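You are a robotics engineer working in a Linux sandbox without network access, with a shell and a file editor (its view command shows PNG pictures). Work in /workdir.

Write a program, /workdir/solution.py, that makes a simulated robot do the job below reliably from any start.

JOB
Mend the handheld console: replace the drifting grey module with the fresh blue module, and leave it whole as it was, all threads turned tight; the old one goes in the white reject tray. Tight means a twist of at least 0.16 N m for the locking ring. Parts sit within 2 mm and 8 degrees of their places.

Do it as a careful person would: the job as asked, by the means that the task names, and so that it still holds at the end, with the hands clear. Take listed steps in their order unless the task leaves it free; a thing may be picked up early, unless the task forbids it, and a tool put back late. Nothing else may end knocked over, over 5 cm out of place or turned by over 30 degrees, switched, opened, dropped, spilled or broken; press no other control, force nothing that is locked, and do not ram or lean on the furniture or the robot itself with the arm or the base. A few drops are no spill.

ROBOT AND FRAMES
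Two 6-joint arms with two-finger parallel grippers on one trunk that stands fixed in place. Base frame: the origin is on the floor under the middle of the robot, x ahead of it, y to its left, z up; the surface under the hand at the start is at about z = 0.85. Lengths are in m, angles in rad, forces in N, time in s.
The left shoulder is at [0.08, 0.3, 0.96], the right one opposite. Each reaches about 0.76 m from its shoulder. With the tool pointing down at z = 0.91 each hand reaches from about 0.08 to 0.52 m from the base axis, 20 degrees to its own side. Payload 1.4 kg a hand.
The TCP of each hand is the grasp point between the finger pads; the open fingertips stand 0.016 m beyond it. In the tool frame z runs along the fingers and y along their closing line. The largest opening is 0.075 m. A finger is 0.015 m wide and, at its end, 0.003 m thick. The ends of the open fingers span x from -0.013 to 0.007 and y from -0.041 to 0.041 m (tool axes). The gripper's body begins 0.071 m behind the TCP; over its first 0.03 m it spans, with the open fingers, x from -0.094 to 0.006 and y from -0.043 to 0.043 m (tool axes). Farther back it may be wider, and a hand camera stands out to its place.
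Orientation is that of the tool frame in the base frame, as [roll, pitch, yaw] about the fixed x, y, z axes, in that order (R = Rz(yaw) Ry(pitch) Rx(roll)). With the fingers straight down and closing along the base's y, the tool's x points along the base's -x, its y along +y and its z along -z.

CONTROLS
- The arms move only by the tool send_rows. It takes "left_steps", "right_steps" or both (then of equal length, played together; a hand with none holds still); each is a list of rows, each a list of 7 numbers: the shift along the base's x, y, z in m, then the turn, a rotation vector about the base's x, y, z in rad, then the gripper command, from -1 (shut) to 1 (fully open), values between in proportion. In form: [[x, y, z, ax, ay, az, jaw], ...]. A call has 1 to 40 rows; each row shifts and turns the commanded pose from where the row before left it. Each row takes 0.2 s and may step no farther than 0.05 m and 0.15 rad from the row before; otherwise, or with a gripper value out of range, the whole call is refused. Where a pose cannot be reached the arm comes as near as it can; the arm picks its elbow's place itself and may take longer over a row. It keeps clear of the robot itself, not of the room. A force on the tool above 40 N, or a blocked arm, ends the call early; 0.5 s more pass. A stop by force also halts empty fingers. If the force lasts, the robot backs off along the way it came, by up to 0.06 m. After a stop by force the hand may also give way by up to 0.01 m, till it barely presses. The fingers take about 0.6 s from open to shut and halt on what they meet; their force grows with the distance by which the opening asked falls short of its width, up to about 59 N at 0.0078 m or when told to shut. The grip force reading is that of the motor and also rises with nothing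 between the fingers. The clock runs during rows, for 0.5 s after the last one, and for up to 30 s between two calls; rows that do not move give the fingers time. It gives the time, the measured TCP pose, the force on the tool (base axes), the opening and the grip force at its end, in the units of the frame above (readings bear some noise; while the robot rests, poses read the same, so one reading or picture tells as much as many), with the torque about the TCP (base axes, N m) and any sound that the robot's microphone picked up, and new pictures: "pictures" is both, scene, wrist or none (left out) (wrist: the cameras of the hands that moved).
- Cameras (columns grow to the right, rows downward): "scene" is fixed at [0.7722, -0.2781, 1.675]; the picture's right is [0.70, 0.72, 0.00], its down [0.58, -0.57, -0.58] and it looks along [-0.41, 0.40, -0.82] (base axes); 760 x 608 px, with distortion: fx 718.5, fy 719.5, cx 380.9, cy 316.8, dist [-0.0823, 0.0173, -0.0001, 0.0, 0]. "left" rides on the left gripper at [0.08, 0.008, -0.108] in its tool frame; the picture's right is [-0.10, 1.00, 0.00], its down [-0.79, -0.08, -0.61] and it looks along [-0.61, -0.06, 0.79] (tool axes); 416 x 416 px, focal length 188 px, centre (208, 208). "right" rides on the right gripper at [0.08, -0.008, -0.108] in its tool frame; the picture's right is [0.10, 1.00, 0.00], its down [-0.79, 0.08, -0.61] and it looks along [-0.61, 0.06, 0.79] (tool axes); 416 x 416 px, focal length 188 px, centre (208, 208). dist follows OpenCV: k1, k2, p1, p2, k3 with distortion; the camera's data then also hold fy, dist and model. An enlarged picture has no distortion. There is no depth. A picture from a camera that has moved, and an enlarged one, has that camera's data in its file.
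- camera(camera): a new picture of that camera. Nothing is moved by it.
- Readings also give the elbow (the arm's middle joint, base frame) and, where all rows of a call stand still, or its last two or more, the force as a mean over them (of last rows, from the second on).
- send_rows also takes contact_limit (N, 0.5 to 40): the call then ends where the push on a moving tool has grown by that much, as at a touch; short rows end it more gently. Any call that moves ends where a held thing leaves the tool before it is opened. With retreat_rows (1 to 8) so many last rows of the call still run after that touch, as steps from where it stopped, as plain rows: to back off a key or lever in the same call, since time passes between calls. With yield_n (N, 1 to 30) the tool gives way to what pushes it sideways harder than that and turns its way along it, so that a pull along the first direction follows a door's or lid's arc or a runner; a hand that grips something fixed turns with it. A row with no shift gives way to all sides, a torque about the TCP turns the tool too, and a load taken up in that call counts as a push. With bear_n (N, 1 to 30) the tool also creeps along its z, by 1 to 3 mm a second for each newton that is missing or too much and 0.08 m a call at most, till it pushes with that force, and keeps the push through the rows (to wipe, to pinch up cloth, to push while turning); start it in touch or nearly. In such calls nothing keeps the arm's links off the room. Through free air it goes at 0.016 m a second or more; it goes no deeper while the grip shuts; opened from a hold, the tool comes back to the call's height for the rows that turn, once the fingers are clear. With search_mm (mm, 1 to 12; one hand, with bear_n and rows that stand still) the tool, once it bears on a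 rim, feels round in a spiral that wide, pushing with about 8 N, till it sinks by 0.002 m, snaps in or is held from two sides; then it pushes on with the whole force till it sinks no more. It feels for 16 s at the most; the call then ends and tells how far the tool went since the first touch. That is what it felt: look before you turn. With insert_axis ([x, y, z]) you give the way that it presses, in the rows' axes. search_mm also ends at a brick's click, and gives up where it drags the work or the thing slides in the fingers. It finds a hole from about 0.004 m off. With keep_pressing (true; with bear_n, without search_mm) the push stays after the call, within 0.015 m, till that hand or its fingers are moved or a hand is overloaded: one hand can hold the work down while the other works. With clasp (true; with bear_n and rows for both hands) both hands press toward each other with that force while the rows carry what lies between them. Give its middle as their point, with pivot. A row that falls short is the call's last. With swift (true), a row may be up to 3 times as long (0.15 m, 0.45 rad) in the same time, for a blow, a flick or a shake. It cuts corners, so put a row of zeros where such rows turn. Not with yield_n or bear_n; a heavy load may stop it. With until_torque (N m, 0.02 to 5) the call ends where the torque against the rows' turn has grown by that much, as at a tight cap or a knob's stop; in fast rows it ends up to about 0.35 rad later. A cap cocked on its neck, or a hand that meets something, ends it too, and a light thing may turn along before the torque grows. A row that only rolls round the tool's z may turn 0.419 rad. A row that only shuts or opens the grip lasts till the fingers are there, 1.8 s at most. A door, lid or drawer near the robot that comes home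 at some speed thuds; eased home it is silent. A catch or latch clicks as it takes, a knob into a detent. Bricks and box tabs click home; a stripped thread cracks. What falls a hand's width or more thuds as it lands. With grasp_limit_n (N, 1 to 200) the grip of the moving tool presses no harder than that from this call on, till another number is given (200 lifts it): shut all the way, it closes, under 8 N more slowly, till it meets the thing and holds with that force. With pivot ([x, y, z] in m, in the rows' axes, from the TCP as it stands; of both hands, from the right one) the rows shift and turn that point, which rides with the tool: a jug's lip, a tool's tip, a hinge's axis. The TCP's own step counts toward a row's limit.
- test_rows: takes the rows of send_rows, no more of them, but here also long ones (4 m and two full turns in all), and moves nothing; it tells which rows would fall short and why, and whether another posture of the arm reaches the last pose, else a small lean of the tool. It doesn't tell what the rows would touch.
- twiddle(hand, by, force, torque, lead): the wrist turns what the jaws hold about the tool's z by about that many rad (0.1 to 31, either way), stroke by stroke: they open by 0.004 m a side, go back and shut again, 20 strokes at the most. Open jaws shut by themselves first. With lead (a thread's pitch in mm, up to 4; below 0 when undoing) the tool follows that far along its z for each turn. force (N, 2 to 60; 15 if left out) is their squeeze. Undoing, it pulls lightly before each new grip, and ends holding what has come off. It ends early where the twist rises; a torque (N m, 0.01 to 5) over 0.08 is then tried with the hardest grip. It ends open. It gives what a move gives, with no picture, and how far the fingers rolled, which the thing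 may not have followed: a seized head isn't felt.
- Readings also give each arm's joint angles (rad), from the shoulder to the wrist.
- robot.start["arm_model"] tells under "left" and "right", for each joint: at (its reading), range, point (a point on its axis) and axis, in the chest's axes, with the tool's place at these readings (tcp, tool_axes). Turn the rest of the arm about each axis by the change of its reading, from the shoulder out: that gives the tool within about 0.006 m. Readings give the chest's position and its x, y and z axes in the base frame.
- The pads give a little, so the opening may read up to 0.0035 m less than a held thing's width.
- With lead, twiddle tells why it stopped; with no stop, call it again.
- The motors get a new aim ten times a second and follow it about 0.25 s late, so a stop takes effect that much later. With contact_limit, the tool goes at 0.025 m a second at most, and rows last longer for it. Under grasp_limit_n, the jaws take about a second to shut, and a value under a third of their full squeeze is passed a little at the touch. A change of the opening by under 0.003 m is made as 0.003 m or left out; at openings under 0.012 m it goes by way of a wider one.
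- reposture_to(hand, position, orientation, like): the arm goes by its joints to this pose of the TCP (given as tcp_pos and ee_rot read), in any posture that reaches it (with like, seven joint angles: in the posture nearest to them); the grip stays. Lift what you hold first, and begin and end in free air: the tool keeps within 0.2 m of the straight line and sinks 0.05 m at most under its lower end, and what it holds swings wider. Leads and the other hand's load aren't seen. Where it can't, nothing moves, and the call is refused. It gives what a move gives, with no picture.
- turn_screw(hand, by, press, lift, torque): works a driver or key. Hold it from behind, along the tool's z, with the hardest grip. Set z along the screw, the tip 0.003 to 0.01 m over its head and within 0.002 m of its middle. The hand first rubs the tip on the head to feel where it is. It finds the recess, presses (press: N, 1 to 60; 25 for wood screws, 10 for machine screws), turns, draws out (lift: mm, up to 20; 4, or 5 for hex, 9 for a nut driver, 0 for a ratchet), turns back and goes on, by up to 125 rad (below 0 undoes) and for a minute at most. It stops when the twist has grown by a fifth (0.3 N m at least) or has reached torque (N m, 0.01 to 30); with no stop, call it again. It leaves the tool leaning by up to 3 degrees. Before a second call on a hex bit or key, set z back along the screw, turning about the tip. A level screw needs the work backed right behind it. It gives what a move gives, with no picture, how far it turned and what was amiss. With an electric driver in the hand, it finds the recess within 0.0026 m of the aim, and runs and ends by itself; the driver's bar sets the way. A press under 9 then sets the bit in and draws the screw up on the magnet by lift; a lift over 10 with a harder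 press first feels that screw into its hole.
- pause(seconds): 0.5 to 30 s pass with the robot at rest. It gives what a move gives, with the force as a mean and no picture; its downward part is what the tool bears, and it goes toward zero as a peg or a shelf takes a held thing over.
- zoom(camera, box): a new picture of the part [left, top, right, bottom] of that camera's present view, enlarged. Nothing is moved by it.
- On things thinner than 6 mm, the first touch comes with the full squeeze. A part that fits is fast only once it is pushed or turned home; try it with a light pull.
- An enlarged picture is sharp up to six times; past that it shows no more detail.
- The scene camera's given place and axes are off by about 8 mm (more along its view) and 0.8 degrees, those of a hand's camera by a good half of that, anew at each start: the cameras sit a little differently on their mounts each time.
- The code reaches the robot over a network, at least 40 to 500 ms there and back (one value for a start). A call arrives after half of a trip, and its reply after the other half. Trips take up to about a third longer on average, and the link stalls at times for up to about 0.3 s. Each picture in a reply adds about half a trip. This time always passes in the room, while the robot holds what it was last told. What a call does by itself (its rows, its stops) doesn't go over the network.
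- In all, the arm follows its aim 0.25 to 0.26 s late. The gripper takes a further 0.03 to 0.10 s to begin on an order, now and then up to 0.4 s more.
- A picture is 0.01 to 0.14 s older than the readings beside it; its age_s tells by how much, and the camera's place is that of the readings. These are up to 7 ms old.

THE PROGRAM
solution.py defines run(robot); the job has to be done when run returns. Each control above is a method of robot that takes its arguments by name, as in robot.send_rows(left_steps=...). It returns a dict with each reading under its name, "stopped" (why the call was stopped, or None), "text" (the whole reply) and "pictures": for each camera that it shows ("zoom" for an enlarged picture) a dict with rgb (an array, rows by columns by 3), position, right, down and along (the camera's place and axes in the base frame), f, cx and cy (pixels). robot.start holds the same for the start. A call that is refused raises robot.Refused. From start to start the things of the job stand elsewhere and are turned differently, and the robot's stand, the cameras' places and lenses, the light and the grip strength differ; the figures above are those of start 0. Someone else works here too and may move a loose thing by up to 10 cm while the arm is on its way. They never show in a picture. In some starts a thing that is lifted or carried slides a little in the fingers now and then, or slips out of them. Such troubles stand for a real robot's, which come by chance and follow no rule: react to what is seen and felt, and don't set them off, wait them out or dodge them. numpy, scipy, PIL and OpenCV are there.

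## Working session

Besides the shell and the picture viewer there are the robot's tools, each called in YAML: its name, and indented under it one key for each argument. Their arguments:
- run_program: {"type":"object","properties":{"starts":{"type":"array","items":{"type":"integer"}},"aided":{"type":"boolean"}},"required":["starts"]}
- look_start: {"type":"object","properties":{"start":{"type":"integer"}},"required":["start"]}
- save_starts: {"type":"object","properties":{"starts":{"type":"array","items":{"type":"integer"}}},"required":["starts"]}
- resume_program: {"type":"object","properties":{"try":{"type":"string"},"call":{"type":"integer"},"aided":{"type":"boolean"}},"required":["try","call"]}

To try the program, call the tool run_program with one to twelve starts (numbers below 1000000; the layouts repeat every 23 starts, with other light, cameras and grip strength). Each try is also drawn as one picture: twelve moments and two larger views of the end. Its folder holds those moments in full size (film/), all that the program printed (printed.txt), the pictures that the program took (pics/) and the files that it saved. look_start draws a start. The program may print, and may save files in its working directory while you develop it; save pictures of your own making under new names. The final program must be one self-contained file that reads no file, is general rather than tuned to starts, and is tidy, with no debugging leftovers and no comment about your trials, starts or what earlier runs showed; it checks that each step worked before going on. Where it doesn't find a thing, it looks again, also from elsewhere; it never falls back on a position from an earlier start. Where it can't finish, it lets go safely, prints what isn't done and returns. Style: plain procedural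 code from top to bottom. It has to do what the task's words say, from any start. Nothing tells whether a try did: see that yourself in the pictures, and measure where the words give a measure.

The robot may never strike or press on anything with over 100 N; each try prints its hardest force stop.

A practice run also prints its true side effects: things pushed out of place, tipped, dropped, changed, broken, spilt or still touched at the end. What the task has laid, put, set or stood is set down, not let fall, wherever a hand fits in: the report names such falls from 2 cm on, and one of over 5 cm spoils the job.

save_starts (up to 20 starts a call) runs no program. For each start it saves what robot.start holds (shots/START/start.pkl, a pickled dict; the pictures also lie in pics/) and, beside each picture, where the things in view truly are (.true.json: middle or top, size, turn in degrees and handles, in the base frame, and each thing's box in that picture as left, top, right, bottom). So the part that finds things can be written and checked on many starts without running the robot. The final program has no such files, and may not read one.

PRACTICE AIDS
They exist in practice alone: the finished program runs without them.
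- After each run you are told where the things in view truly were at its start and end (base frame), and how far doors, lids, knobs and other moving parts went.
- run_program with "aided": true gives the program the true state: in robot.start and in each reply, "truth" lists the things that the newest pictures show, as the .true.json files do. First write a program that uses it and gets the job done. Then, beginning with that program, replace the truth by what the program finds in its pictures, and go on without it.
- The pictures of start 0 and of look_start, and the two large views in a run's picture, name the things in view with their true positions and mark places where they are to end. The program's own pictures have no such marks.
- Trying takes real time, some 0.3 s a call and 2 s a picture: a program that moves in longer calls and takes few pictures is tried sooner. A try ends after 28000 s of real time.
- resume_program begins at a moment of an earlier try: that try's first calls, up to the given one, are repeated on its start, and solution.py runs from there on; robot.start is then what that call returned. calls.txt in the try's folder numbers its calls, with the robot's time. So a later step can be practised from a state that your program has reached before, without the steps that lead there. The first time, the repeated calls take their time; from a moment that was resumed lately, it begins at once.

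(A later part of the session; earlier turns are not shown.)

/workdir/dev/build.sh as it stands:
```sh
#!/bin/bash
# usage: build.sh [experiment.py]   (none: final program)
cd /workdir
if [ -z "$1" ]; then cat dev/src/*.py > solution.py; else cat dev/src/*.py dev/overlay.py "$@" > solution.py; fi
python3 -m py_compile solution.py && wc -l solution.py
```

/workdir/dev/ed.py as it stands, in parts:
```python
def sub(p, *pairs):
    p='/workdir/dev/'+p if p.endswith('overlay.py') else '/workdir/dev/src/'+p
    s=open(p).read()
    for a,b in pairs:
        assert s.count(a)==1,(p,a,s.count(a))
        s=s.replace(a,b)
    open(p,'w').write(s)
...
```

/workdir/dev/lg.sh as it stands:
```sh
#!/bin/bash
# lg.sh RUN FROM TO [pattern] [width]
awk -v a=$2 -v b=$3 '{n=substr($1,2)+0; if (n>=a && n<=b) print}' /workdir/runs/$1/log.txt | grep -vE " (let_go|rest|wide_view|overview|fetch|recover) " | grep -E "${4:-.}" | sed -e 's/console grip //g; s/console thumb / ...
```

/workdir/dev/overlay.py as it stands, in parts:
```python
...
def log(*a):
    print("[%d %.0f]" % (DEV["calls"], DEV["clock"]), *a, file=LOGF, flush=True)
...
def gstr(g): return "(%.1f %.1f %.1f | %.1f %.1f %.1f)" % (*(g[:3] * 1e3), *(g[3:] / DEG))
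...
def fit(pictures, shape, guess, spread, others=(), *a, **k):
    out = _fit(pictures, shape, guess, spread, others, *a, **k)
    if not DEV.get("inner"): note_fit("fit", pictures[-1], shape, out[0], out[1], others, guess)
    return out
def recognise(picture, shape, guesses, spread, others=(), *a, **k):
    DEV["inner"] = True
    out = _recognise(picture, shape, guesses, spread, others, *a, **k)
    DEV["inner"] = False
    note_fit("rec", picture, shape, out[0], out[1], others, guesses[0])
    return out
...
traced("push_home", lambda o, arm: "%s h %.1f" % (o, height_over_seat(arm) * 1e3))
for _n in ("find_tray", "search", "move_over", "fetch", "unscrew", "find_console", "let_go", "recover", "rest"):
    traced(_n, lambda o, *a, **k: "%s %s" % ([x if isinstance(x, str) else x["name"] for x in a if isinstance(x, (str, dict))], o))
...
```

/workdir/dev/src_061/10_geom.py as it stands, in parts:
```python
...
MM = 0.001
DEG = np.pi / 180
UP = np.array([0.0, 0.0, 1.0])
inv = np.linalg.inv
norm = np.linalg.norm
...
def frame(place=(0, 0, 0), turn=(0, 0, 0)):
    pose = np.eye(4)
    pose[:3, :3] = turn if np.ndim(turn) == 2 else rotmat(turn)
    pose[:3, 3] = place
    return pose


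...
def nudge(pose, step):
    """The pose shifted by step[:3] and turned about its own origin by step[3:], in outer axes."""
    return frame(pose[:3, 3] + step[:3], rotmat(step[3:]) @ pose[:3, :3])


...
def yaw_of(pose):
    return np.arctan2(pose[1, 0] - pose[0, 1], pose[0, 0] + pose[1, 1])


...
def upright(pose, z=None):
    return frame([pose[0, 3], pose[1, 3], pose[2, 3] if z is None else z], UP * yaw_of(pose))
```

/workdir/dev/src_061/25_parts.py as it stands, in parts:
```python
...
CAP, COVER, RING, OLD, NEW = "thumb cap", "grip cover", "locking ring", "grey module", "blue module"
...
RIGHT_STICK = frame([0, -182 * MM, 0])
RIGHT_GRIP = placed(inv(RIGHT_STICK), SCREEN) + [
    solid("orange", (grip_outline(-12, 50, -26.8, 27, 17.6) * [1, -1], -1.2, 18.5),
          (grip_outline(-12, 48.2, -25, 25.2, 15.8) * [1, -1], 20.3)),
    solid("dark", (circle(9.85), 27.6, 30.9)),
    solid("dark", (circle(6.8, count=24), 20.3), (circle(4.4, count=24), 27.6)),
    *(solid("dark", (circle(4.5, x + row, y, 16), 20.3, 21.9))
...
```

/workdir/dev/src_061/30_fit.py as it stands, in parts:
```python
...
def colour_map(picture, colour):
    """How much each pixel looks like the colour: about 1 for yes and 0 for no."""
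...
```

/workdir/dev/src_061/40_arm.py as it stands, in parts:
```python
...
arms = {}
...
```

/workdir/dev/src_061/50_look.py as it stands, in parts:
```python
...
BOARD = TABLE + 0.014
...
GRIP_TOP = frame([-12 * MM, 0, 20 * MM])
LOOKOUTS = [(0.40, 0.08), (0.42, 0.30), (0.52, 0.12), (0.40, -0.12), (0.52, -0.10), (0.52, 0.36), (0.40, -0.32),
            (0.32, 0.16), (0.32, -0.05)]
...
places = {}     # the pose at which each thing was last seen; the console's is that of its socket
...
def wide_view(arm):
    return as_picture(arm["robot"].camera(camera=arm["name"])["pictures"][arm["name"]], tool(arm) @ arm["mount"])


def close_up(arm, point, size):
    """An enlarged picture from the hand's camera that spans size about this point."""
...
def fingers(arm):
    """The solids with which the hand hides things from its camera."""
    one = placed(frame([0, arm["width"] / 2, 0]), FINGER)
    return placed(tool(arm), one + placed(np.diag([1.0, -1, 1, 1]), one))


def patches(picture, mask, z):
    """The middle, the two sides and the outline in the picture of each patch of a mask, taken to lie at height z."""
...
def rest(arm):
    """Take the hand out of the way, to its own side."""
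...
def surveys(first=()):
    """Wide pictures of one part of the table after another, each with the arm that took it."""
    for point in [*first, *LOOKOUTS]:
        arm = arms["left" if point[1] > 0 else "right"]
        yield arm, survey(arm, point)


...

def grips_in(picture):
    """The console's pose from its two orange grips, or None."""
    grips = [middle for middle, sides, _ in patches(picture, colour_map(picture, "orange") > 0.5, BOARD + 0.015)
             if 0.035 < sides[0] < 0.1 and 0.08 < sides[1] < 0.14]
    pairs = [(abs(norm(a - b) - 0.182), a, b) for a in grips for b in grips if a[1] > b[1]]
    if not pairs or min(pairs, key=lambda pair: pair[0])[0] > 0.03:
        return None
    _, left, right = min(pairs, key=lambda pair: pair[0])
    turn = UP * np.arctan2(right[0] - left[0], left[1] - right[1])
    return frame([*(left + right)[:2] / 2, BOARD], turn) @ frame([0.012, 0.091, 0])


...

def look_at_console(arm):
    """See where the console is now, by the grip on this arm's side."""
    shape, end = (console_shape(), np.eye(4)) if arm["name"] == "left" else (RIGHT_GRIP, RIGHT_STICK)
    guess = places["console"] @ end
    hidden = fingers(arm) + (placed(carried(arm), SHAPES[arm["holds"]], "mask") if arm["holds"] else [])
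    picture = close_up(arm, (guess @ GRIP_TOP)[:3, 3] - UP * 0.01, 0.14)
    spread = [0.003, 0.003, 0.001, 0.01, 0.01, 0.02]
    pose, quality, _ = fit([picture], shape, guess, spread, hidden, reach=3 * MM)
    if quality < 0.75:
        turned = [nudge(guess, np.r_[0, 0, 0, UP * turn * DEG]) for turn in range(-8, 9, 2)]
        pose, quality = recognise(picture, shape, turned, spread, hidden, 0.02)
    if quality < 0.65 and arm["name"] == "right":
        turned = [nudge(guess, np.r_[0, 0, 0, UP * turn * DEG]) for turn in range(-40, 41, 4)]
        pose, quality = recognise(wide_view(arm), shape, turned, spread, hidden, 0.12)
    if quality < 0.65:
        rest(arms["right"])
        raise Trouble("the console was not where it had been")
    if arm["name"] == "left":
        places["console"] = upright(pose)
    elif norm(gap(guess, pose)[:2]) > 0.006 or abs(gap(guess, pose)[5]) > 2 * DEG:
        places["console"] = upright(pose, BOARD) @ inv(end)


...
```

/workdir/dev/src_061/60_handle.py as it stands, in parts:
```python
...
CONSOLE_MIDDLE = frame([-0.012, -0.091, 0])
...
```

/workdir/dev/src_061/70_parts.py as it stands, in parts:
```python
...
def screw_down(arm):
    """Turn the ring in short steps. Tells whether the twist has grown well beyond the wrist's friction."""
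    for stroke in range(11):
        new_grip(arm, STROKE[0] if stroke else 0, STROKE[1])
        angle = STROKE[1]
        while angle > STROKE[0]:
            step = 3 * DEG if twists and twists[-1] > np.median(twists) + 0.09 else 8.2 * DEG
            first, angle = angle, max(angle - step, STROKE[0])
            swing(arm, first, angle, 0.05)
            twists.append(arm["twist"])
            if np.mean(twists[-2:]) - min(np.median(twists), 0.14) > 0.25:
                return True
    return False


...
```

resume_program:
  try: "061_start63"
  call: 283
  aided: true

```text
start 63: the program ran to its end; ended at 523 s after 36 calls; force stops 0; side effects: handheld is still touched; handheld ring is still touched; picture: runs/062_start63/film.png
truly, at the start (base frame, m): fresh blue module middle [0.377, 0.031, 0.861], turned -139.0 degrees; console grip cover middle [0.47, 0.111, 0.874], turned -90.0 degrees; console thumb cap middle [0.482, 0.111, 0.887], turned -90.0 degrees; white reject tray top [0.46, -0.185, 0.854], turned -90.0 degrees; spares tray middle [0.46, 0.225, 0.853], turned -90.0 degrees; white reject tray middle [0.46, -0.185, 0.853], turned -90.0 degrees; board brush middle [0.645, -0.2, 0.867], turned -10.0 degrees; sponge middle [0.65, 0.17, 0.866]; handheld console middle [0.47, 0.02, 0.873], turned -90.0 degrees; flux-stained main board middle [0.663, -0.05, 0.854], turned -90.0 degrees; scrap tray middle [0.77, 0.25, 0.867], turned -90.0 degrees; board tray middle [0.705, -0.05, 0.856], turned -90.0 degrees; parts tray middle [0.77, 0.12, 0.861], turned -90.0 degrees; new thumb cap middle [0.792, 0.16, 0.861], turned -90.0 degrees; unsoldered main board middle [0.751, -0.05, 0.854], turned -90.0 degrees; new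 thumb cap middle [0.792, 0.122, 0.861], turned -90.0 degrees
truly, at the end (base frame, m): fresh blue module middle [0.48, 0.111, 0.875], turned -89.0 degrees; locking ring middle [0.48, 0.112, 0.873], turned -63.0 degrees; console grip cover middle [0.474, 0.427, 0.86], turned -90.0 degrees; console thumb cap middle [0.488, 0.32, 0.859], turned -90.0 degrees; drifting grey module middle [0.462, -0.185, 0.865], turned -90.0 degrees; white reject tray top [0.46, -0.185, 0.854], turned -90.0 degrees; handheld console middle [0.469, 0.021, 0.873], turned -89.0 degrees; spares tray middle [0.46, 0.225, 0.853], turned -90.0 degrees; white reject tray middle [0.46, -0.185, 0.853], turned -90.0 degrees; sponge middle [0.65, 0.17, 0.866]; flux-stained main board middle [0.663, -0.05, 0.854], turned -90.0 degrees; board tray middle [0.705, -0.05, 0.856], turned -90.0 degrees; board brush middle [0.645, -0.2, 0.867], turned -10.0 degrees; unsoldered main board middle [0.751, -0.05, 0.854], turned -90.0 degrees; rubber stamp middle [0.665, 0.335, 0.889], turned -90.0 degrees; parts tray middle [0.77, 0.12, 0.861], turned -90.0 degrees
(np.float64(0.0006045621499576326), '061_start63') [-0.35, -0.25, -0.33, -0.26, -0.22, -0.19, -0.15, -0.12, -0.12, -0.12, -0.06, -0.04, -0.03, -0.12, -0.06, -0.09, -0.07, -0.09, -0.11, -0.07, -0.06, -0.09, -0.08, -0.08, -0.09, -0.06]
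```

resume_program:
  try: "061_start62"
  call: 287
  aided: true

```text
start 62: the program ran to its end; ended at 624 s after 35 calls; force stops 0; side effects: handheld is still touched; handheld ring is still touched; picture: runs/063_start62/film.png
truly, at the start (base frame, m): fresh blue module middle [0.336, 0.139, 0.861], turned -115.0 degrees; console grip cover middle [0.42, 0.111, 0.874], turned -90.0 degrees; console thumb cap middle [0.432, 0.111, 0.887], turned -90.0 degrees; white reject tray top [0.41, -0.185, 0.854], turned -90.0 degrees; spares tray middle [0.41, 0.225, 0.853], turned -90.0 degrees; white reject tray middle [0.41, -0.185, 0.853], turned -90.0 degrees; rubber stamp middle [0.615, 0.335, 0.889], turned -90.0 degrees; board brush middle [0.595, -0.2, 0.867], turned -10.0 degrees; repair ticket middle [0.587, 0.45, 0.85], turned -90.0 degrees; sponge middle [0.6, 0.17, 0.866]; handheld console middle [0.42, 0.02, 0.873], turned -90.0 degrees; scrap tray middle [0.72, 0.25, 0.867], turned -90.0 degrees; flux-stained main board middle [0.613, -0.05, 0.854], turned -90.0 degrees; new joystick module middle [0.696, 0.16, 0.863], turned -90.0 degrees; new joystick module middle [0.696, 0.122, 0.863], turned -90.0 degrees; board tray middle [0.655, -0.05, 0.856], turned -90.0 degrees
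truly, at the end (base frame, m): fresh blue module middle [0.43, 0.11, 0.875], turned -89.0 degrees; locking ring middle [0.43, 0.111, 0.873], turned 26.0 degrees; console grip cover middle [0.423, 0.428, 0.86], turned -90.0 degrees; console thumb cap middle [0.44, 0.318, 0.859], turned -90.0 degrees; drifting grey module middle [0.41, -0.186, 0.865], turned -90.0 degrees; white reject tray top [0.41, -0.185, 0.854], turned -90.0 degrees; handheld console middle [0.419, 0.02, 0.873], turned -89.0 degrees; spares tray middle [0.41, 0.225, 0.853], turned -90.0 degrees; white reject tray middle [0.41, -0.185, 0.853], turned -90.0 degrees; sponge middle [0.6, 0.17, 0.866]; flux-stained main board middle [0.613, -0.05, 0.854], turned -90.0 degrees; board tray middle [0.655, -0.05, 0.856], turned -90.0 degrees; board brush middle [0.595, -0.2, 0.867], turned -10.0 degrees; new joystick module middle [0.696, 0.122, 0.863], turned -90.0 degrees; new joystick module middle [0.696, 0.084, 0.863], turned -90.0 degrees; new joystick module middle [0.696, 0.16, 0.863], turned -90.0 degrees
(np.float64(0.002296235655382395), '061_start62') [-0.28, -0.32, -0.3, -0.26, -0.3, -0.27, -0.18, -0.14, -0.16, -0.1, -0.11, -0.1, -0.07, -0.07, -0.11, -0.06, -0.14, -0.05, -0.09, -0.01, -0.11, -0.1, -0.09, -0.08, -0.11, -0.05]
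```

```bash
cd /workdir; grep -H "TROUBLE" runs/04[3-9]_*/log.txt runs/05[39]_*/log.txt runs/061_*/log.txt | sed -E 's/\|.*//' | sed -E 's/runs\///; s/\/log.txt//' | cut -c1-150 | head -70
```

```text
043_start4:[146 281] !! TROUBLE in take_hold : the fingers did not shut on the grey module 
043_start4:[156 300] !! TROUBLE in take_hold : the fingers did not shut on the grey module 
043_start4:[166 318] !! TROUBLE in take_hold : the fingers did not shut on the grey module 
043_start4:[173 330] !! TROUBLE in fetch : the grey module was not where it had been 
044_start10:[58 112] !! TROUBLE in set_down : something was in the way of the grip cover 
044_start10:[62 117] !! TROUBLE in set_down : something was in the way of the grip cover 
044_start10:[66 121] !! TROUBLE in set_down : something was in the way of the grip cover 
044_start10:[70 126] !! TROUBLE in set_down : something was in the way of the grip cover 
044_start10:[136 255] !! TROUBLE in travel : a pose was out of the right hand's reach 
044_start10:[139 258] !! TROUBLE in travel : a pose was out of the right hand's reach 
044_start10:[142 262] !! TROUBLE in travel : a pose was out of the right hand's reach 
044_start10:[145 265] !! TROUBLE in travel : a pose was out of the right hand's reach 
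044_start10:[148 268] !! TROUBLE in travel : a pose was out of the right hand's reach 
044_start10:[151 272] !! TROUBLE in travel : a pose was out of the right hand's reach 
044_start11:[37 86] !! TROUBLE in hold_console : stopped in row 8 (right hand): the arm was blocked (hand on something outside); the commanded pose is
044_start11:[120 271] !! TROUBLE in travel : a pose was out of the right hand's reach 
044_start11:[123 274] !! TROUBLE in travel : a pose was out of the right hand's reach 
044_start11:[126 278] !! TROUBLE in travel : a pose was out of the right hand's reach 
044_start11:[129 282] !! TROUBLE in travel : a pose was out of the right hand's reach 
044_start11:[132 286] !! TROUBLE in travel : a pose was out of the right hand's reach 
044_start11:[135 290] !! TROUBLE in travel : a pose was out of the right hand's reach 
044_start8:[120 236] !! TROUBLE in travel : a pose was out of the right hand's reach 
044_start8:[123 239] !! TROUBLE in travel : a pose was out of the right hand's reach 
044_start8:[126 243] !! TROUBLE in travel : a pose was out of the right hand's reach 
044_start8:[129 246] !! TROUBLE in travel : a pose was out of the right hand's reach 
044_start8:[132 250] !! TROUBLE in travel : a pose was out of the right hand's reach 
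044_start8:[135 253] !! TROUBLE in travel : a pose was out of the right hand's reach 
045_start10:[195 362] !! TROUBLE in slide_in : stopped in row 14 (right hand): the force on the tool passed its limit at 40 N (the readings are from a
045_start11:[37 84] !! TROUBLE in hold_console : stopped in row 8 (right hand): the arm was blocked (hand on something outside); the commanded pose is
045_start11:[47 111] !! TROUBLE in hold_console : stopped in row 8 (right hand): the arm was blocked (hand on something outside); the commanded pose i
045_start15:[160 364] !! TROUBLE in move_over : the blue module was not where it had been 
045_start8:[185 353] !! TROUBLE in fetch : the locking ring was not where it had been 
045_start8:[230 407] !! TROUBLE in search : the locking ring was not found 
045_start8:[273 453] !! TROUBLE in search : the locking ring was not found 
045_start8:[314 498] !! TROUBLE in search : the locking ring was not found 
045_start8:[355 543] !! TROUBLE in search : the locking ring was not found 
045_start8:[397 589] !! TROUBLE in search : the locking ring was not found 
045_start8:[438 635] !! TROUBLE in search : the locking ring was not found 
045_start8:[479 681] !! TROUBLE in search : the locking ring was not found 
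047_start24:[190 381] !! TROUBLE in fetch : the locking ring was not where it had been 
047_start26:[142 292] !! TROUBLE in carry : stopped in row 14 (right hand): the held thing left the tool; the commanded pose is now the measured one 
048_start30:[168 336] !! TROUBLE in fetch : the blue module was not where it had been 
048_start32:[308 560] !! TROUBLE in fetch : the thumb cap was not where it had been 
048_start34:[37 80] !! TROUBLE in hold_console : stopped in row 8 (right hand): the arm was blocked (hand on something outside); the commanded pose is
048_start34:[47 105] !! TROUBLE in hold_console : stopped in row 8 (right hand): the arm was blocked (hand on something outside); the commanded pose i
048_start35:[144 338] !! TROUBLE in fetch : the grey module was not where it had been 
048_start36:[286 552] !! TROUBLE in let_go : a pose was out of the left hand's reach 
048_start36:[315 609] !! TROUBLE in look_at_console : the console was not where it had been 
049_start0:[44 88] !! TROUBLE in carry : dropped 
049_start0:[57 114] !! TROUBLE in carry : dropped 
049_start0:[102 205] !! TROUBLE in carry : dropped 
049_start0:[127 262] !! TROUBLE in carry : dropped 
049_start1:[44 95] !! TROUBLE in carry : dropped 
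049_start1:[57 121] !! TROUBLE in carry : dropped 
049_start1:[68 145] !! TROUBLE in look_at_console : the console was not where it had been 
049_start1:[81 178] !! TROUBLE in look_at_console : the console was not where it had been 
049_start1:[94 210] !! TROUBLE in look_at_console : the console was not where it had been 
049_start1:[107 243] !! TROUBLE in look_at_console : the console was not where it had been 
049_start1:[120 275] !! TROUBLE in look_at_console : the console was not where it had been 
049_start1:[133 308] !! TROUBLE in look_at_console : the console was not where it had been 
049_start1:[146 341] !! TROUBLE in look_at_console : the console was not where it had been 
049_start1:[159 373] !! TROUBLE in look_at_console : the console was not where it had been 
049_start13:[45 97] !! TROUBLE in carry : dropped 
049_start13:[57 123] !! TROUBLE in carry : dropped 
049_start13:[110 238] !! TROUBLE in carry : dropped 
049_start13:[134 298] !! TROUBLE in carry : dropped 
049_start3:[44 88] !! TROUBLE in carry : dropped 
049_start3:[57 114] !! TROUBLE in carry : dropped 
049_start3:[110 222] !! TROUBLE in carry : dropped 
049_start3:[135 278] !! TROUBLE in carry : dropped 
```

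```bash
cd /workdir; sed -i 's/min(np.median(twists), 0.14) > 0.25/min(np.median(twists), 0.14) > 0.27/' dev/src/70_parts.py; cat > dev/z4.py <<'EOF'
import random
TRIES = 4
STOP = 7
_persist2 = persist
def persist(step, *a):
    if (step, *a) in ((take_off, CAP), (put_on, NEW)):
        RNG = random.Random(int(places["console"][0, 3] * 1e7))
        ang, r = RNG.uniform(0, 6.28), RNG.uniform(0.05, 0.1)
        mid = places["console"] @ CONSOLE_MIDDLE
        step6 = np.r_[0.4 * r * np.cos(ang), r * np.sin(ang), 0, 0, 0, RNG.uniform(-20, 20) * DEG]
        places["console"] = nudge(mid, step6) @ inv(CONSOLE_MIDDLE)
        log("SHIFTED", gstr(step6))
    return _persist2(step, *a)
EOF
dev/build.sh dev/z4.py
```

```text
1783 solution.py
```

run_program:
  starts: [72,73,74]
  aided: true

```text
start 72: the program ran to its end; ended at 525 s after 222 calls; force stops 0; side effects: none; picture: runs/064_start72/film.png
truly, at the start (base frame, m): fresh blue module middle [0.513, 0.059, 0.861], turned -11.0 degrees; console grip cover middle [0.42, 0.161, 0.874], turned -90.0 degrees; console thumb cap middle [0.432, 0.161, 0.887], turned -90.0 degrees; white reject tray top [0.41, -0.135, 0.854], turned -90.0 degrees; spares tray middle [0.41, 0.275, 0.853], turned -90.0 degrees; white reject tray middle [0.41, -0.135, 0.853], turned -90.0 degrees; sponge middle [0.6, 0.22, 0.866]; rubber stamp middle [0.615, 0.385, 0.889], turned -90.0 degrees; board brush middle [0.595, -0.15, 0.867], turned -10.0 degrees; handheld console middle [0.42, 0.07, 0.873], turned -90.0 degrees; repair ticket middle [0.587, 0.5, 0.85], turned -90.0 degrees; scrap tray middle [0.72, 0.3, 0.867], turned -90.0 degrees; new joystick module middle [0.696, 0.134, 0.863], turned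 -90.0 degrees; ink pad middle [0.7, 0.495, 0.858], turned -90.0 degrees; parts tray middle [0.72, 0.17, 0.861], turned -90.0 degrees; new thumb cap middle [0.742, 0.21, 0.861], turned -90.0 degrees
truly, at the end (base frame, m): fresh blue module middle [0.51, 0.055, 0.861], turned -87.0 degrees; locking ring middle [0.362, 0.378, 0.858], turned 51.0 degrees; console grip cover middle [0.423, 0.477, 0.86], turned -90.0 degrees; console thumb cap middle [0.52, 0.388, 0.859], turned -101.0 degrees; drifting grey module middle [0.411, -0.136, 0.865], turned -89.0 degrees; white reject tray top [0.41, -0.135, 0.854], turned -90.0 degrees; spares tray middle [0.41, 0.275, 0.853], turned -90.0 degrees; white reject tray middle [0.41, -0.135, 0.853], turned -90.0 degrees; rubber stamp middle [0.615, 0.385, 0.889], turned -90.0 degrees; sponge middle [0.6, 0.22, 0.866]; handheld console middle [0.42, 0.07, 0.873], turned -90.0 degrees; board brush middle [0.595, -0.15, 0.867], turned -10.0 degrees; repair ticket middle [0.587, 0.5, 0.85], turned -90.0 degrees; new joystick module middle [0.696, 0.21, 0.863], turned -90.0 degrees; scrap tray middle [0.72, 0.3, 0.867], turned -90.0 degrees; worn joystick module middle [0.723, 0.322, 0.863], turned -90.0 degrees
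Stopped because the console was not where it had been. Not done: put on the blue module; put on the locking ring; tighten the locking ring; put on the grip cover; put on the thumb cap
clock 525 calls 222 cpu 46 ['the console was not where it had been@192', 'the console was not where it had been@199', 'the console was not where it had been@206', 'the console was not where it had been@213']

start 73: the program ran to its end; ended at 133 s after 57 calls; force stops 0; side effects: none; picture: runs/064_start73/film.png
truly, at the start (base frame, m): fresh blue module middle [0.559, 0.213, 0.861], turned 93.0 degrees; console grip cover middle [0.47, 0.211, 0.874], turned -90.0 degrees; console thumb cap middle [0.482, 0.211, 0.887], turned -90.0 degrees; white reject tray top [0.46, -0.085, 0.854], turned -90.0 degrees; spares tray middle [0.46, 0.325, 0.853], turned -90.0 degrees; handheld console middle [0.47, 0.12, 0.873], turned -90.0 degrees; white reject tray middle [0.46, -0.085, 0.853], turned -90.0 degrees; sponge middle [0.65, 0.27, 0.866]; rubber stamp middle [0.665, 0.435, 0.889], turned -90.0 degrees; board brush middle [0.645, -0.1, 0.867], turned -10.0 degrees; repair ticket middle [0.637, 0.55, 0.85], turned -90.0 degrees; new joystick module middle [0.746, 0.26, 0.863], turned -90.0 degrees; new joystick module middle [0.746, 0.222, 0.863], turned -90.0 degrees; flux-stained main board middle [0.663, 0.05, 0.854], turned -90.0 degrees; new joystick module middle [0.746, 0.184, 0.863], turned -90.0 degrees; scrap tray middle [0.77, 0.35, 0.867], turned -90.0 degrees
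truly, at the end (base frame, m): fresh blue module middle [0.559, 0.213, 0.861], turned 93.0 degrees; console grip cover middle [0.47, 0.211, 0.874], turned -90.0 degrees; console thumb cap middle [0.482, 0.211, 0.887], turned -90.0 degrees; white reject tray top [0.46, -0.085, 0.854], turned -90.0 degrees; spares tray middle [0.46, 0.325, 0.853], turned -90.0 degrees; handheld console middle [0.47, 0.12, 0.873], turned -90.0 degrees; white reject tray middle [0.46, -0.085, 0.853], turned -90.0 degrees; sponge middle [0.65, 0.27, 0.866]; rubber stamp middle [0.665, 0.435, 0.889], turned -90.0 degrees; board brush middle [0.645, -0.1, 0.867], turned -10.0 degrees; repair ticket middle [0.637, 0.55, 0.85], turned -90.0 degrees; new joystick module middle [0.746, 0.26, 0.863], turned -90.0 degrees; new joystick module middle [0.746, 0.222, 0.863], turned -90.0 degrees; flux-stained main board middle [0.663, 0.05, 0.854], turned -90.0 degrees; new joystick module middle [0.746, 0.184, 0.863], turned -90.0 degrees; scrap tray middle [0.77, 0.35, 0.867], turned -90.0 degrees
truly, parts that move: tweezers leg turns from 0 (shut) to 4 (open) degrees: -0 at the start, -0 to -0 on the way, -0 at the end; bench scale tare button slides from 0 (shut) to 2 (open) mm: -0 at the start, -0 to -0 on the way, -0 at the end
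Stopped because the console was not where it had been. Not done: take off the thumb cap; take off the grip cover; take off the locking ring; take off the grey module; put the grey module in the reject tray; put on the blue module; put on the locking ring; tighten the locking ring; put on the grip cover; put on the thumb cap
clock 133 calls 57 cpu 32 ['the console was not where it had been@36', 'the console was not where it had been@43', 'the console was not where it had been@49', 'the console was not where it had been@55']

start 74: the program ran to its end; ended at 140 s after 57 calls; force stops 0; side effects: none; picture: runs/064_start74/film.png
truly, at the start (base frame, m): fresh blue module middle [0.453, 0.316, 0.861], turned -101.0 degrees; console grip cover middle [0.42, 0.111, 0.874], turned -90.0 degrees; console thumb cap middle [0.432, 0.111, 0.887], turned -90.0 degrees; white reject tray top [0.41, -0.185, 0.854], turned -90.0 degrees; spares tray middle [0.41, 0.225, 0.853], turned -90.0 degrees; white reject tray middle [0.41, -0.185, 0.853], turned -90.0 degrees; rubber stamp middle [0.615, 0.335, 0.889], turned -90.0 degrees; board brush middle [0.595, -0.2, 0.867], turned -10.0 degrees; sponge middle [0.6, 0.17, 0.866]; repair ticket middle [0.587, 0.45, 0.85], turned -90.0 degrees; handheld console middle [0.42, 0.02, 0.873], turned -90.0 degrees; ink pad middle [0.7, 0.445, 0.858], turned -90.0 degrees; flux-stained main board middle [0.613, -0.05, 0.854], turned -90.0 degrees; scrap tray middle [0.72, 0.25, 0.867], turned -90.0 degrees; worn joystick module middle [0.723, 0.272, 0.863], turned -90.0 degrees; new joystick module middle [0.696, 0.16, 0.863], turned -90.0 degrees
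truly, at the end (base frame, m): fresh blue module middle [0.453, 0.316, 0.861], turned -101.0 degrees; console grip cover middle [0.42, 0.111, 0.874], turned -90.0 degrees; console thumb cap middle [0.432, 0.111, 0.887], turned -90.0 degrees; white reject tray top [0.41, -0.185, 0.854], turned -90.0 degrees; spares tray middle [0.41, 0.225, 0.853], turned -90.0 degrees; white reject tray middle [0.41, -0.185, 0.853], turned -90.0 degrees; rubber stamp middle [0.615, 0.335, 0.889], turned -90.0 degrees; board brush middle [0.595, -0.2, 0.867], turned -10.0 degrees; repair ticket middle [0.587, 0.45, 0.85], turned -90.0 degrees; sponge middle [0.6, 0.17, 0.866]; handheld console middle [0.42, 0.02, 0.873], turned -90.0 degrees; ink pad middle [0.7, 0.445, 0.858], turned -90.0 degrees; flux-stained main board middle [0.613, -0.05, 0.854], turned -90.0 degrees; worn joystick module middle [0.723, 0.272, 0.863], turned -90.0 degrees; scrap tray middle [0.72, 0.25, 0.867], turned -90.0 degrees; new joystick module middle [0.696, 0.16, 0.863], turned -90.0 degrees
Stopped because the console was not where it had been. Not done: take off the thumb cap; take off the grip cover; take off the locking ring; take off the grey module; put the grey module in the reject tray; put on the blue module; put on the locking ring; tighten the locking ring; put on the grip cover; put on the thumb cap
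clock 140 calls 57 cpu 30 ['the console was not where it had been@36', 'the console was not where it had been@43', 'the console was not where it had been@49', 'the console was not where it had been@55']
```

```bash
cd /workdir; dev/lg.sh 064_start73 25 45 . 170 | head -30; grep SHIFTED runs/064_*/log.txt; cat /tmp/m.py; ls runs/064_start73/fits | tail -12
```

```text
[25 53] move r pads [450.3 24.5 942.3] w 74.9 F -0.1 err (-0.7 -0.3 -1.7 | -0.1 0.1 -0.1)
[26 53] rec#10 RIGHT_GRIP q=1.00 (463.5 24.1 863.8 | -0.0 -0.1 -0.4) d(0.4 -0.7 -0.2 | -0.0 -0.1 0.0)
[27 58] move r pads [450.1 23.9 943.1] w 74.9 F -0.8 err (-0.7 -0.7 -0.9 | 0.1 0.4 -0.0)
[28 58] rec#11 RIGHT_GRIP q=0.89 (461.7 25.5 863.9 | -0.1 0.2 -0.4) d(-1.1 1.0 -0.1 | -0.1 0.2 0.1)
[29 62] move r pads [452.2 25.5 944.8] w 74.9 F -0.4 err (1.6 0.6 0.7 | 0.2 -0.1 0.2)
[30 62] rec#12 RIGHT_GRIP q=0.92 (462.8 24.6 864.5 | -0.5 -0.1 -0.4) d(0.3 -0.2 0.5 | -0.5 -0.1 -0.0)
[30 62] calibrate right (462.0 24.9 864.0 | 0.0 0.0 -0.4) offs [-0. 0.011 0.007 0.095 0.033 -0.023] mount (3.1 -0.1 -1.3 | 0.4 0.0 -0.0)
[30 62] SHIFTED (17.0 47.1 0.0 | 0.0 0.0 -18.3)
[30 62] ==== STEP 1 take off the thumb cap | blue module [559, 213, 861] y93.0 t0; cover [470, 211, 874] y-90.0 t0; cap [482, 211, 887] y-90.0 t0; console [470, 120, 873]
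[31 66] travel l pads [513.6 420.9 985.2] w 74.9 F 0.3 err (1.0 -0.2 0.2 | 0.0 -0.2 -0.2)
[32 66] wide_view
[32 66] bare_spots 38 (539.0 417.3 850.0 | 0.0 0.0 -18.3)
[33 71] travel r pads [467.7 138.1 915.3] w 0.0 F -1.7 err (-0.6 -2.4 -2.7 | -0.2 0.2 -0.0)
[34 71] fit#13 RIGHT_GRIP q=0.00 (459.1 74.0 864.0 | -0.0 -0.0 -18.3) d(0.2 -0.0 0.0 | -0.0 -0.0 0.0)
[34 71] rec#14 RIGHT_GRIP q=0.11 (465.1 47.4 864.1 | -0.0 0.1 -10.0) d(6.2 -26.6 0.1 | -0.0 0.1 16.3)
[35 71] wide_view
[35 71] rec#15 RIGHT_GRIP q=0.62 (471.5 28.1 864.1 | -0.1 -0.1 5.3) d(12.6 -45.9 0.1 | -0.1 -0.0 63.6)
[36 79] travel r pads [ 358.2 -317.8 962.2] w 0.0 F -0.3 err (-1.8 2.1 2.2 | 0.0 0.0 0.4)
[36 79] !! TROUBLE in look_at_console : the console was not where it had been | blue module [559, 213, 861] y93.0 t0(old); cover [470, 211, 874] y-90.0 t0(old); cap [482,
[38 83] travel l pads [358.4 320.7 960.2] w 74.9 F -1.8 err (-1.5 0.7 0.2 | 0.0 0.3 0.2)
[40 90] travel r pads [469.4 138.9 919.7] w 0.0 F 0.1 err (1.1 -1.6 1.7 | -0.1 0.0 -0.2)
[41 90] fit#16 RIGHT_GRIP q=0.01 (459.0 73.6 864.0 | 0.0 -0.0 -18.3) d(0.0 -0.4 0.0 | 0.0 -0.0 0.0)
[41 90] rec#17 RIGHT_GRIP q=0.06 (472.0 49.1 864.0 | -0.0 0.0 -14.3) d(13.0 -24.9 -0.0 | 0.0 0.0 12.0)
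[42 90] wide_view
[42 90] rec#18 RIGHT_GRIP q=0.49 (471.4 29.0 863.8 | 0.0 0.1 -5.8) d(12.5 -45.0 -0.2 | 0.1 0.0 52.5)
[43 98] travel r pads [ 360.6 -319.3 961.7] w 0.0 F 0.5 err (0.6 0.7 1.7 | -0.1 0.0 0.2)
[43 98] !! TROUBLE in look_at_console : the console was not where it had been | blue module [559, 213, 861] y93.0 t0(old); cover [470, 211, 874] y-90.0 t0(old); cap [482,
runs/064_start72/log.txt:[30 76] SHIFTED (24.9 29.9 0.0 | 0.0 0.0 -10.6)
runs/064_start72/log.txt:[161 382] SHIFTED (-30.4 -59.6 0.0 | 0.0 0.0 2.8)
runs/064_start73/log.txt:[30 62] SHIFTED (17.0 47.1 0.0 | 0.0 0.0 -18.3)
runs/064_start74/log.txt:[30 74] SHIFTED (-22.8 -72.2 0.0 | 0.0 0.0 -10.3)
import cv2,numpy as np,sys
items=[a.split(':') for a in sys.argv[1:]]
ims=[cv2.resize(cv2.imread(f'/workdir/runs/{r}/fits/{int(i):03d}.jpg'),(400,400)) for r,i in items]
cols=min(4,len(ims))
while len(ims)%cols: ims.append(ims[0]*0)
cv2.imwrite('/tmp/p.png',np.vstack([np.hstack(ims[i:i+cols]) for i in range(0,len(ims),cols)]))
013.jpg
014.jpg
015.jpg
016.jpg
017.jpg
018.jpg
019.jpg
020.jpg
021.jpg
022.jpg
023.jpg
024.jpg
```

```bash
cd /workdir/dev; cat > /tmp/e.py <<'EOF'
import sys; sys.path.insert(0, "/workdir/dev")
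from ed import sub, cut
sub("50_look.py",
('''def grips_in(picture):
    """The console's pose from its two orange grips, or None."""
    grips = [middle for middle, sides, _ in patches(picture, colour_map(picture, "orange") > 0.5, BOARD + 0.015)
             if 0.035 < sides[0] < 0.1 and 0.08 < sides[1] < 0.14]
''', '''def orange_grips(picture):
    return [spot for spot, sides, _ in patches(picture, colour_map(picture, "orange") > 0.5, BOARD + 0.015)
            if 0.035 < sides[0] < 0.1 and 0.08 < sides[1] < 0.14]


def grips_in(picture):
    """The console's pose from its two orange grips, or None."""
    grips = orange_grips(picture)
'''),
('''def look_at_console(arm):''', '''def follow_console():
    """Find the console again after it has moved, by the grip that stays on it."""
    last = places["console"] @ RIGHT_STICK
    rest(arms["right"])
    for arm, picture in surveys([last[:3, 3]]):
        for spot in sorted(orange_grips(picture), key=lambda spot: norm(spot - last[:3, 3]))[:2]:
            guesses = [frame([*spot[:2], BOARD], UP * (yaw_of(last) + turn * DEG)) @ frame([0.012, 0, 0])
                       for turn in range(-45, 46, 3)]
            pose, quality = recognise(close_up(arm, spot, 0.18), RIGHT_GRIP, guesses, STEADY, fingers(arm))
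            if quality > 0.7:
                places["console"] = upright(pose, BOARD) @ inv(RIGHT_STICK)
                return


def look_at_console(arm):'''),
('''    spread = [0.003, 0.003, 0.001, 0.01, 0.01, 0.02]
    pose, quality, _ = fit([picture], shape, guess, spread, hidden, reach=3 * MM)
''', '''    pose, quality, _ = fit([picture], shape, guess, STEADY, hidden, reach=3 * MM)
'''),
('''        pose, quality = recognise(picture, shape, turned, spread, hidden, 0.02)
    if quality < 0.65 and arm["name"] == "right":
        turned = [nudge(guess, np.r_[0, 0, 0, UP * turn * DEG]) for turn in range(-40, 41, 4)]
        pose, quality = recognise(wide_view(arm), shape, turned, spread, hidden, 0.12)
    if quality < 0.65:
        rest(arms["right"])
''', '''        pose, quality = recognise(picture, shape, turned, STEADY, hidden, 0.02)
    if quality < 0.65:
        follow_console()
'''),
('''LOOKOUTS = [''', '''STEADY = [0.003, 0.003, 0.001, 0.01, 0.01, 0.02]   # by how much the console's pose may differ from a close guess
LOOKOUTS = ['''),
)
sub("overlay.py", ('("find_tray", "search",', '("find_tray", "follow_console", "search",'))
EOF
python3 /tmp/e.py; cd ..; dev/build.sh dev/z4.py
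```

```text
1798 solution.py
```

run_program:
  starts: [72,73,74]
  aided: true

```text
start 72: the program ran to its end; ended at 535 s after 222 calls; force stops 0; side effects: handheld is still touched; picture: runs/065_start72/film.png
truly, at the start (base frame, m): fresh blue module middle [0.513, 0.059, 0.861], turned -11.0 degrees; console grip cover middle [0.42, 0.161, 0.874], turned -90.0 degrees; console thumb cap middle [0.432, 0.161, 0.887], turned -90.0 degrees; white reject tray top [0.41, -0.135, 0.854], turned -90.0 degrees; spares tray middle [0.41, 0.275, 0.853], turned -90.0 degrees; white reject tray middle [0.41, -0.135, 0.853], turned -90.0 degrees; sponge middle [0.6, 0.22, 0.866]; rubber stamp middle [0.615, 0.385, 0.889], turned -90.0 degrees; board brush middle [0.595, -0.15, 0.867], turned -10.0 degrees; handheld console middle [0.42, 0.07, 0.873], turned -90.0 degrees; repair ticket middle [0.587, 0.5, 0.85], turned -90.0 degrees; scrap tray middle [0.72, 0.3, 0.867], turned -90.0 degrees; new joystick module middle [0.696, 0.134, 0.863], turned -90.0 degrees; ink pad middle [0.7, 0.495, 0.858], turned -90.0 degrees; parts tray middle [0.72, 0.17, 0.861], turned -90.0 degrees; new thumb cap middle [0.742, 0.21, 0.861], turned -90.0 degrees
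truly, at the end (base frame, m): fresh blue module middle [0.431, 0.161, 0.875], turned -90.0 degrees; locking ring middle [0.361, 0.379, 0.858], turned 54.0 degrees; console grip cover middle [0.42, 0.477, 0.86], turned -91.0 degrees; console thumb cap middle [0.545, 0.304, 0.859], turned -107.0 degrees; drifting grey module middle [0.411, -0.134, 0.865], turned -90.0 degrees; white reject tray top [0.41, -0.135, 0.854], turned -90.0 degrees; handheld console middle [0.419, 0.071, 0.873], turned -90.0 degrees; spares tray middle [0.41, 0.275, 0.853], turned -90.0 degrees; white reject tray middle [0.41, -0.135, 0.853], turned -90.0 degrees; sponge middle [0.6, 0.22, 0.866]; flux-stained main board middle [0.613, 0.0, 0.854], turned -90.0 degrees; board tray middle [0.655, 0.0, 0.856], turned -90.0 degrees; board brush middle [0.595, -0.15, 0.867], turned -10.0 degrees; new joystick module middle [0.696, 0.172, 0.863], turned -90.0 degrees; new joystick module middle [0.696, 0.134, 0.863], turned -90.0 degrees; unsoldered main board middle [0.701, 0.0, 0.854], turned -90.0 degrees
clock 534 calls 222 cpu 37 ['the console was not where it had been@38', 'the console was not where it had been@205']

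start 73: the program ran to its end; ended at 452 s after 229 calls; force stops 0; side effects: handheld is still touched; picture: runs/065_start73/film.png
truly, at the start (base frame, m): fresh blue module middle [0.559, 0.213, 0.861], turned 93.0 degrees; console grip cover middle [0.47, 0.211, 0.874], turned -90.0 degrees; console thumb cap middle [0.482, 0.211, 0.887], turned -90.0 degrees; white reject tray top [0.46, -0.085, 0.854], turned -90.0 degrees; spares tray middle [0.46, 0.325, 0.853], turned -90.0 degrees; handheld console middle [0.47, 0.12, 0.873], turned -90.0 degrees; white reject tray middle [0.46, -0.085, 0.853], turned -90.0 degrees; sponge middle [0.65, 0.27, 0.866]; rubber stamp middle [0.665, 0.435, 0.889], turned -90.0 degrees; board brush middle [0.645, -0.1, 0.867], turned -10.0 degrees; repair ticket middle [0.637, 0.55, 0.85], turned -90.0 degrees; new joystick module middle [0.746, 0.26, 0.863], turned -90.0 degrees; new joystick module middle [0.746, 0.222, 0.863], turned -90.0 degrees; flux-stained main board middle [0.663, 0.05, 0.854], turned -90.0 degrees; new joystick module middle [0.746, 0.184, 0.863], turned -90.0 degrees; scrap tray middle [0.77, 0.35, 0.867], turned -90.0 degrees
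truly, at the end (base frame, m): fresh blue module middle [0.48, 0.209, 0.875], turned -90.0 degrees; locking ring middle [0.409, 0.428, 0.858], turned 51.0 degrees; console thumb cap middle [0.547, 0.348, 0.859], turned -105.0 degrees; drifting grey module middle [0.462, -0.084, 0.865], turned -90.0 degrees; white reject tray top [0.46, -0.085, 0.854], turned -90.0 degrees; handheld console middle [0.469, 0.119, 0.873], turned -90.0 degrees; spares tray middle [0.46, 0.325, 0.853], turned -90.0 degrees; white reject tray middle [0.46, -0.085, 0.853], turned -90.0 degrees; flux-stained main board middle [0.663, 0.05, 0.854], turned -90.0 degrees; sponge middle [0.65, 0.27, 0.866]; board tray middle [0.705, 0.05, 0.856], turned -90.0 degrees; board brush middle [0.645, -0.1, 0.867], turned -10.0 degrees; new joystick module middle [0.746, 0.222, 0.863], turned -90.0 degrees; unsoldered main board middle [0.751, 0.05, 0.854], turned -90.0 degrees; new joystick module middle [0.746, 0.184, 0.863], turned -90.0 degrees; new joystick module middle [0.746, 0.26, 0.863], turned -90.0 degrees
truly, parts that move: tweezers leg turns from 0 (shut) to 4 (open) degrees: -0 at the start, -0 to -0 on the way, -0 at the end
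clock 452 calls 229 cpu 44 ['the console was not where it had been@38', 'the grey module was not where it should be@155', 'the console was not where it had been@213']

start 74: the program ran to its end; ended at 498 s after 219 calls; force stops 0; side effects: handheld is still touched; picture: runs/065_start74/film.png
truly, at the start (base frame, m): fresh blue module middle [0.453, 0.316, 0.861], turned -101.0 degrees; console grip cover middle [0.42, 0.111, 0.874], turned -90.0 degrees; console thumb cap middle [0.432, 0.111, 0.887], turned -90.0 degrees; white reject tray top [0.41, -0.185, 0.854], turned -90.0 degrees; spares tray middle [0.41, 0.225, 0.853], turned -90.0 degrees; white reject tray middle [0.41, -0.185, 0.853], turned -90.0 degrees; rubber stamp middle [0.615, 0.335, 0.889], turned -90.0 degrees; board brush middle [0.595, -0.2, 0.867], turned -10.0 degrees; sponge middle [0.6, 0.17, 0.866]; repair ticket middle [0.587, 0.45, 0.85], turned -90.0 degrees; handheld console middle [0.42, 0.02, 0.873], turned -90.0 degrees; ink pad middle [0.7, 0.445, 0.858], turned -90.0 degrees; flux-stained main board middle [0.613, -0.05, 0.854], turned -90.0 degrees; scrap tray middle [0.72, 0.25, 0.867], turned -90.0 degrees; worn joystick module middle [0.723, 0.272, 0.863], turned -90.0 degrees; new joystick module middle [0.696, 0.16, 0.863], turned -90.0 degrees
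truly, at the end (base frame, m): fresh blue module middle [0.43, 0.111, 0.875], turned -90.0 degrees; locking ring middle [0.36, 0.328, 0.858], turned 52.0 degrees; console grip cover middle [0.421, 0.429, 0.86], turned -90.0 degrees; console thumb cap middle [0.558, 0.343, 0.859], turned -109.0 degrees; drifting grey module middle [0.411, -0.184, 0.865], turned -90.0 degrees; white reject tray top [0.41, -0.185, 0.854], turned -90.0 degrees; handheld console middle [0.419, 0.021, 0.873], turned -89.0 degrees; spares tray middle [0.41, 0.225, 0.853], turned -90.0 degrees; white reject tray middle [0.41, -0.185, 0.853], turned -90.0 degrees; sponge middle [0.6, 0.17, 0.866]; flux-stained main board middle [0.613, -0.05, 0.854], turned -90.0 degrees; board tray middle [0.655, -0.05, 0.856], turned -90.0 degrees; board brush middle [0.595, -0.2, 0.867], turned -10.0 degrees; new joystick module middle [0.696, 0.122, 0.863], turned -90.0 degrees; new joystick module middle [0.696, 0.084, 0.863], turned -90.0 degrees; unsoldered main board middle [0.701, -0.05, 0.854], turned -90.0 degrees
clock 498 calls 219 cpu 40 ['the console was not where it had been@38', 'the blue module was not where it should be@179', 'the console was not where it had been@202']
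```

```bash
cd /workdir; cp -r dev/src dev/src_065; dev/build.sh; awk 'length > 120 {print FILENAME": "FNR": "length}' dev/src/*.py; python3 -m pyflakes solution.py 2>&1 | head; python3 - <<'EOF'
import ast, re
src = open("/workdir/solution.py").read()
tree = ast.parse(src)
top = set()
for n in tree.body:
    if isinstance(n, (ast.FunctionDef, ast.ClassDef)): top.add(n.name)
    if isinstance(n, ast.Assign):
        for t in n.targets:
            for x in ast.walk(t):
                if isinstance(x, ast.Name): top.add(x.id)
loads = [x.id for x in ast.walk(tree) if isinstance(x, ast.Name) and isinstance(x.ctx, ast.Load)]
print("unused:", [n for n in top if n not in loads])
for f in tree.body:
    if isinstance(f, ast.FunctionDef):
        loc = {a.arg for x in ast.walk(f) if isinstance(x, ast.arguments) for a in x.args} | {x.id for x in ast.walk(f) if isinstance(x, ast.Name) and isinstance(x.ctx, ast.Store)}
        used = {x.id for x in ast.walk(f) if isinstance(x, ast.Name) and isinstance(x.ctx, ast.Load)}
        if loc & top: print("shadow", f.name, loc & top)
        if loc - used - {"_"}: print("unused local", f.name, loc - used - {"_"})
EOF
grep -n "fit(\|travel(\|reach=\|prior" solution.py
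```

```text
1633 solution.py
dev/src/50_look.py: 179: 121
python3.13: No module named pyflakes
unused: ['run']
shadow first_hit {'reach'}
shadow nearest_edge {'reach'}
shadow find_edges {'reach'}
shadow fit {'pull', 'reach'}
shadow patches {'middle'}
shadow hold_console {'hover'}
shadow hints {'other'}
shadow ways_to_turn {'spots'}
shadow ways_to_tilt {'spots'}
shadow ways_to_right {'spots'}
324:def fit(pictures, shape, guess, spread, others=(), reach=4 * MM, prior=None):
327:    pose, prior = guess, guess if prior is None else prior
350:            pose = nudge(pose, np.linalg.solve(information + stiffness, pull + stiffness @ gap(pose, prior)))
400:        fits.append(fit([picture], shape, pose, spread, others, reach=min(size / 12, 5 * MM))[:2])
702:def travel(arm, goal, height=CLEAR, **options):
722:        travel(arm, pose)
740:            travel(arm, pose, opening=None if arm["holds"] else WIDEST)
866:    pose, quality, _ = fit([picture], shape, guess, STEADY, hidden, reach=3 * MM)
890:    travel(right, hand_at(hover, turn), opening=0)
1185:    pose, quality, _ = fit([picture], shape, guess, spread, fingers(arm), reach=3 * MM)
1231:    travel(arm, hover(places[name] @ hold), opening=WIDEST)
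1379:    travel(arm, hover(seat(name) @ hold), opening=WIDEST)
```

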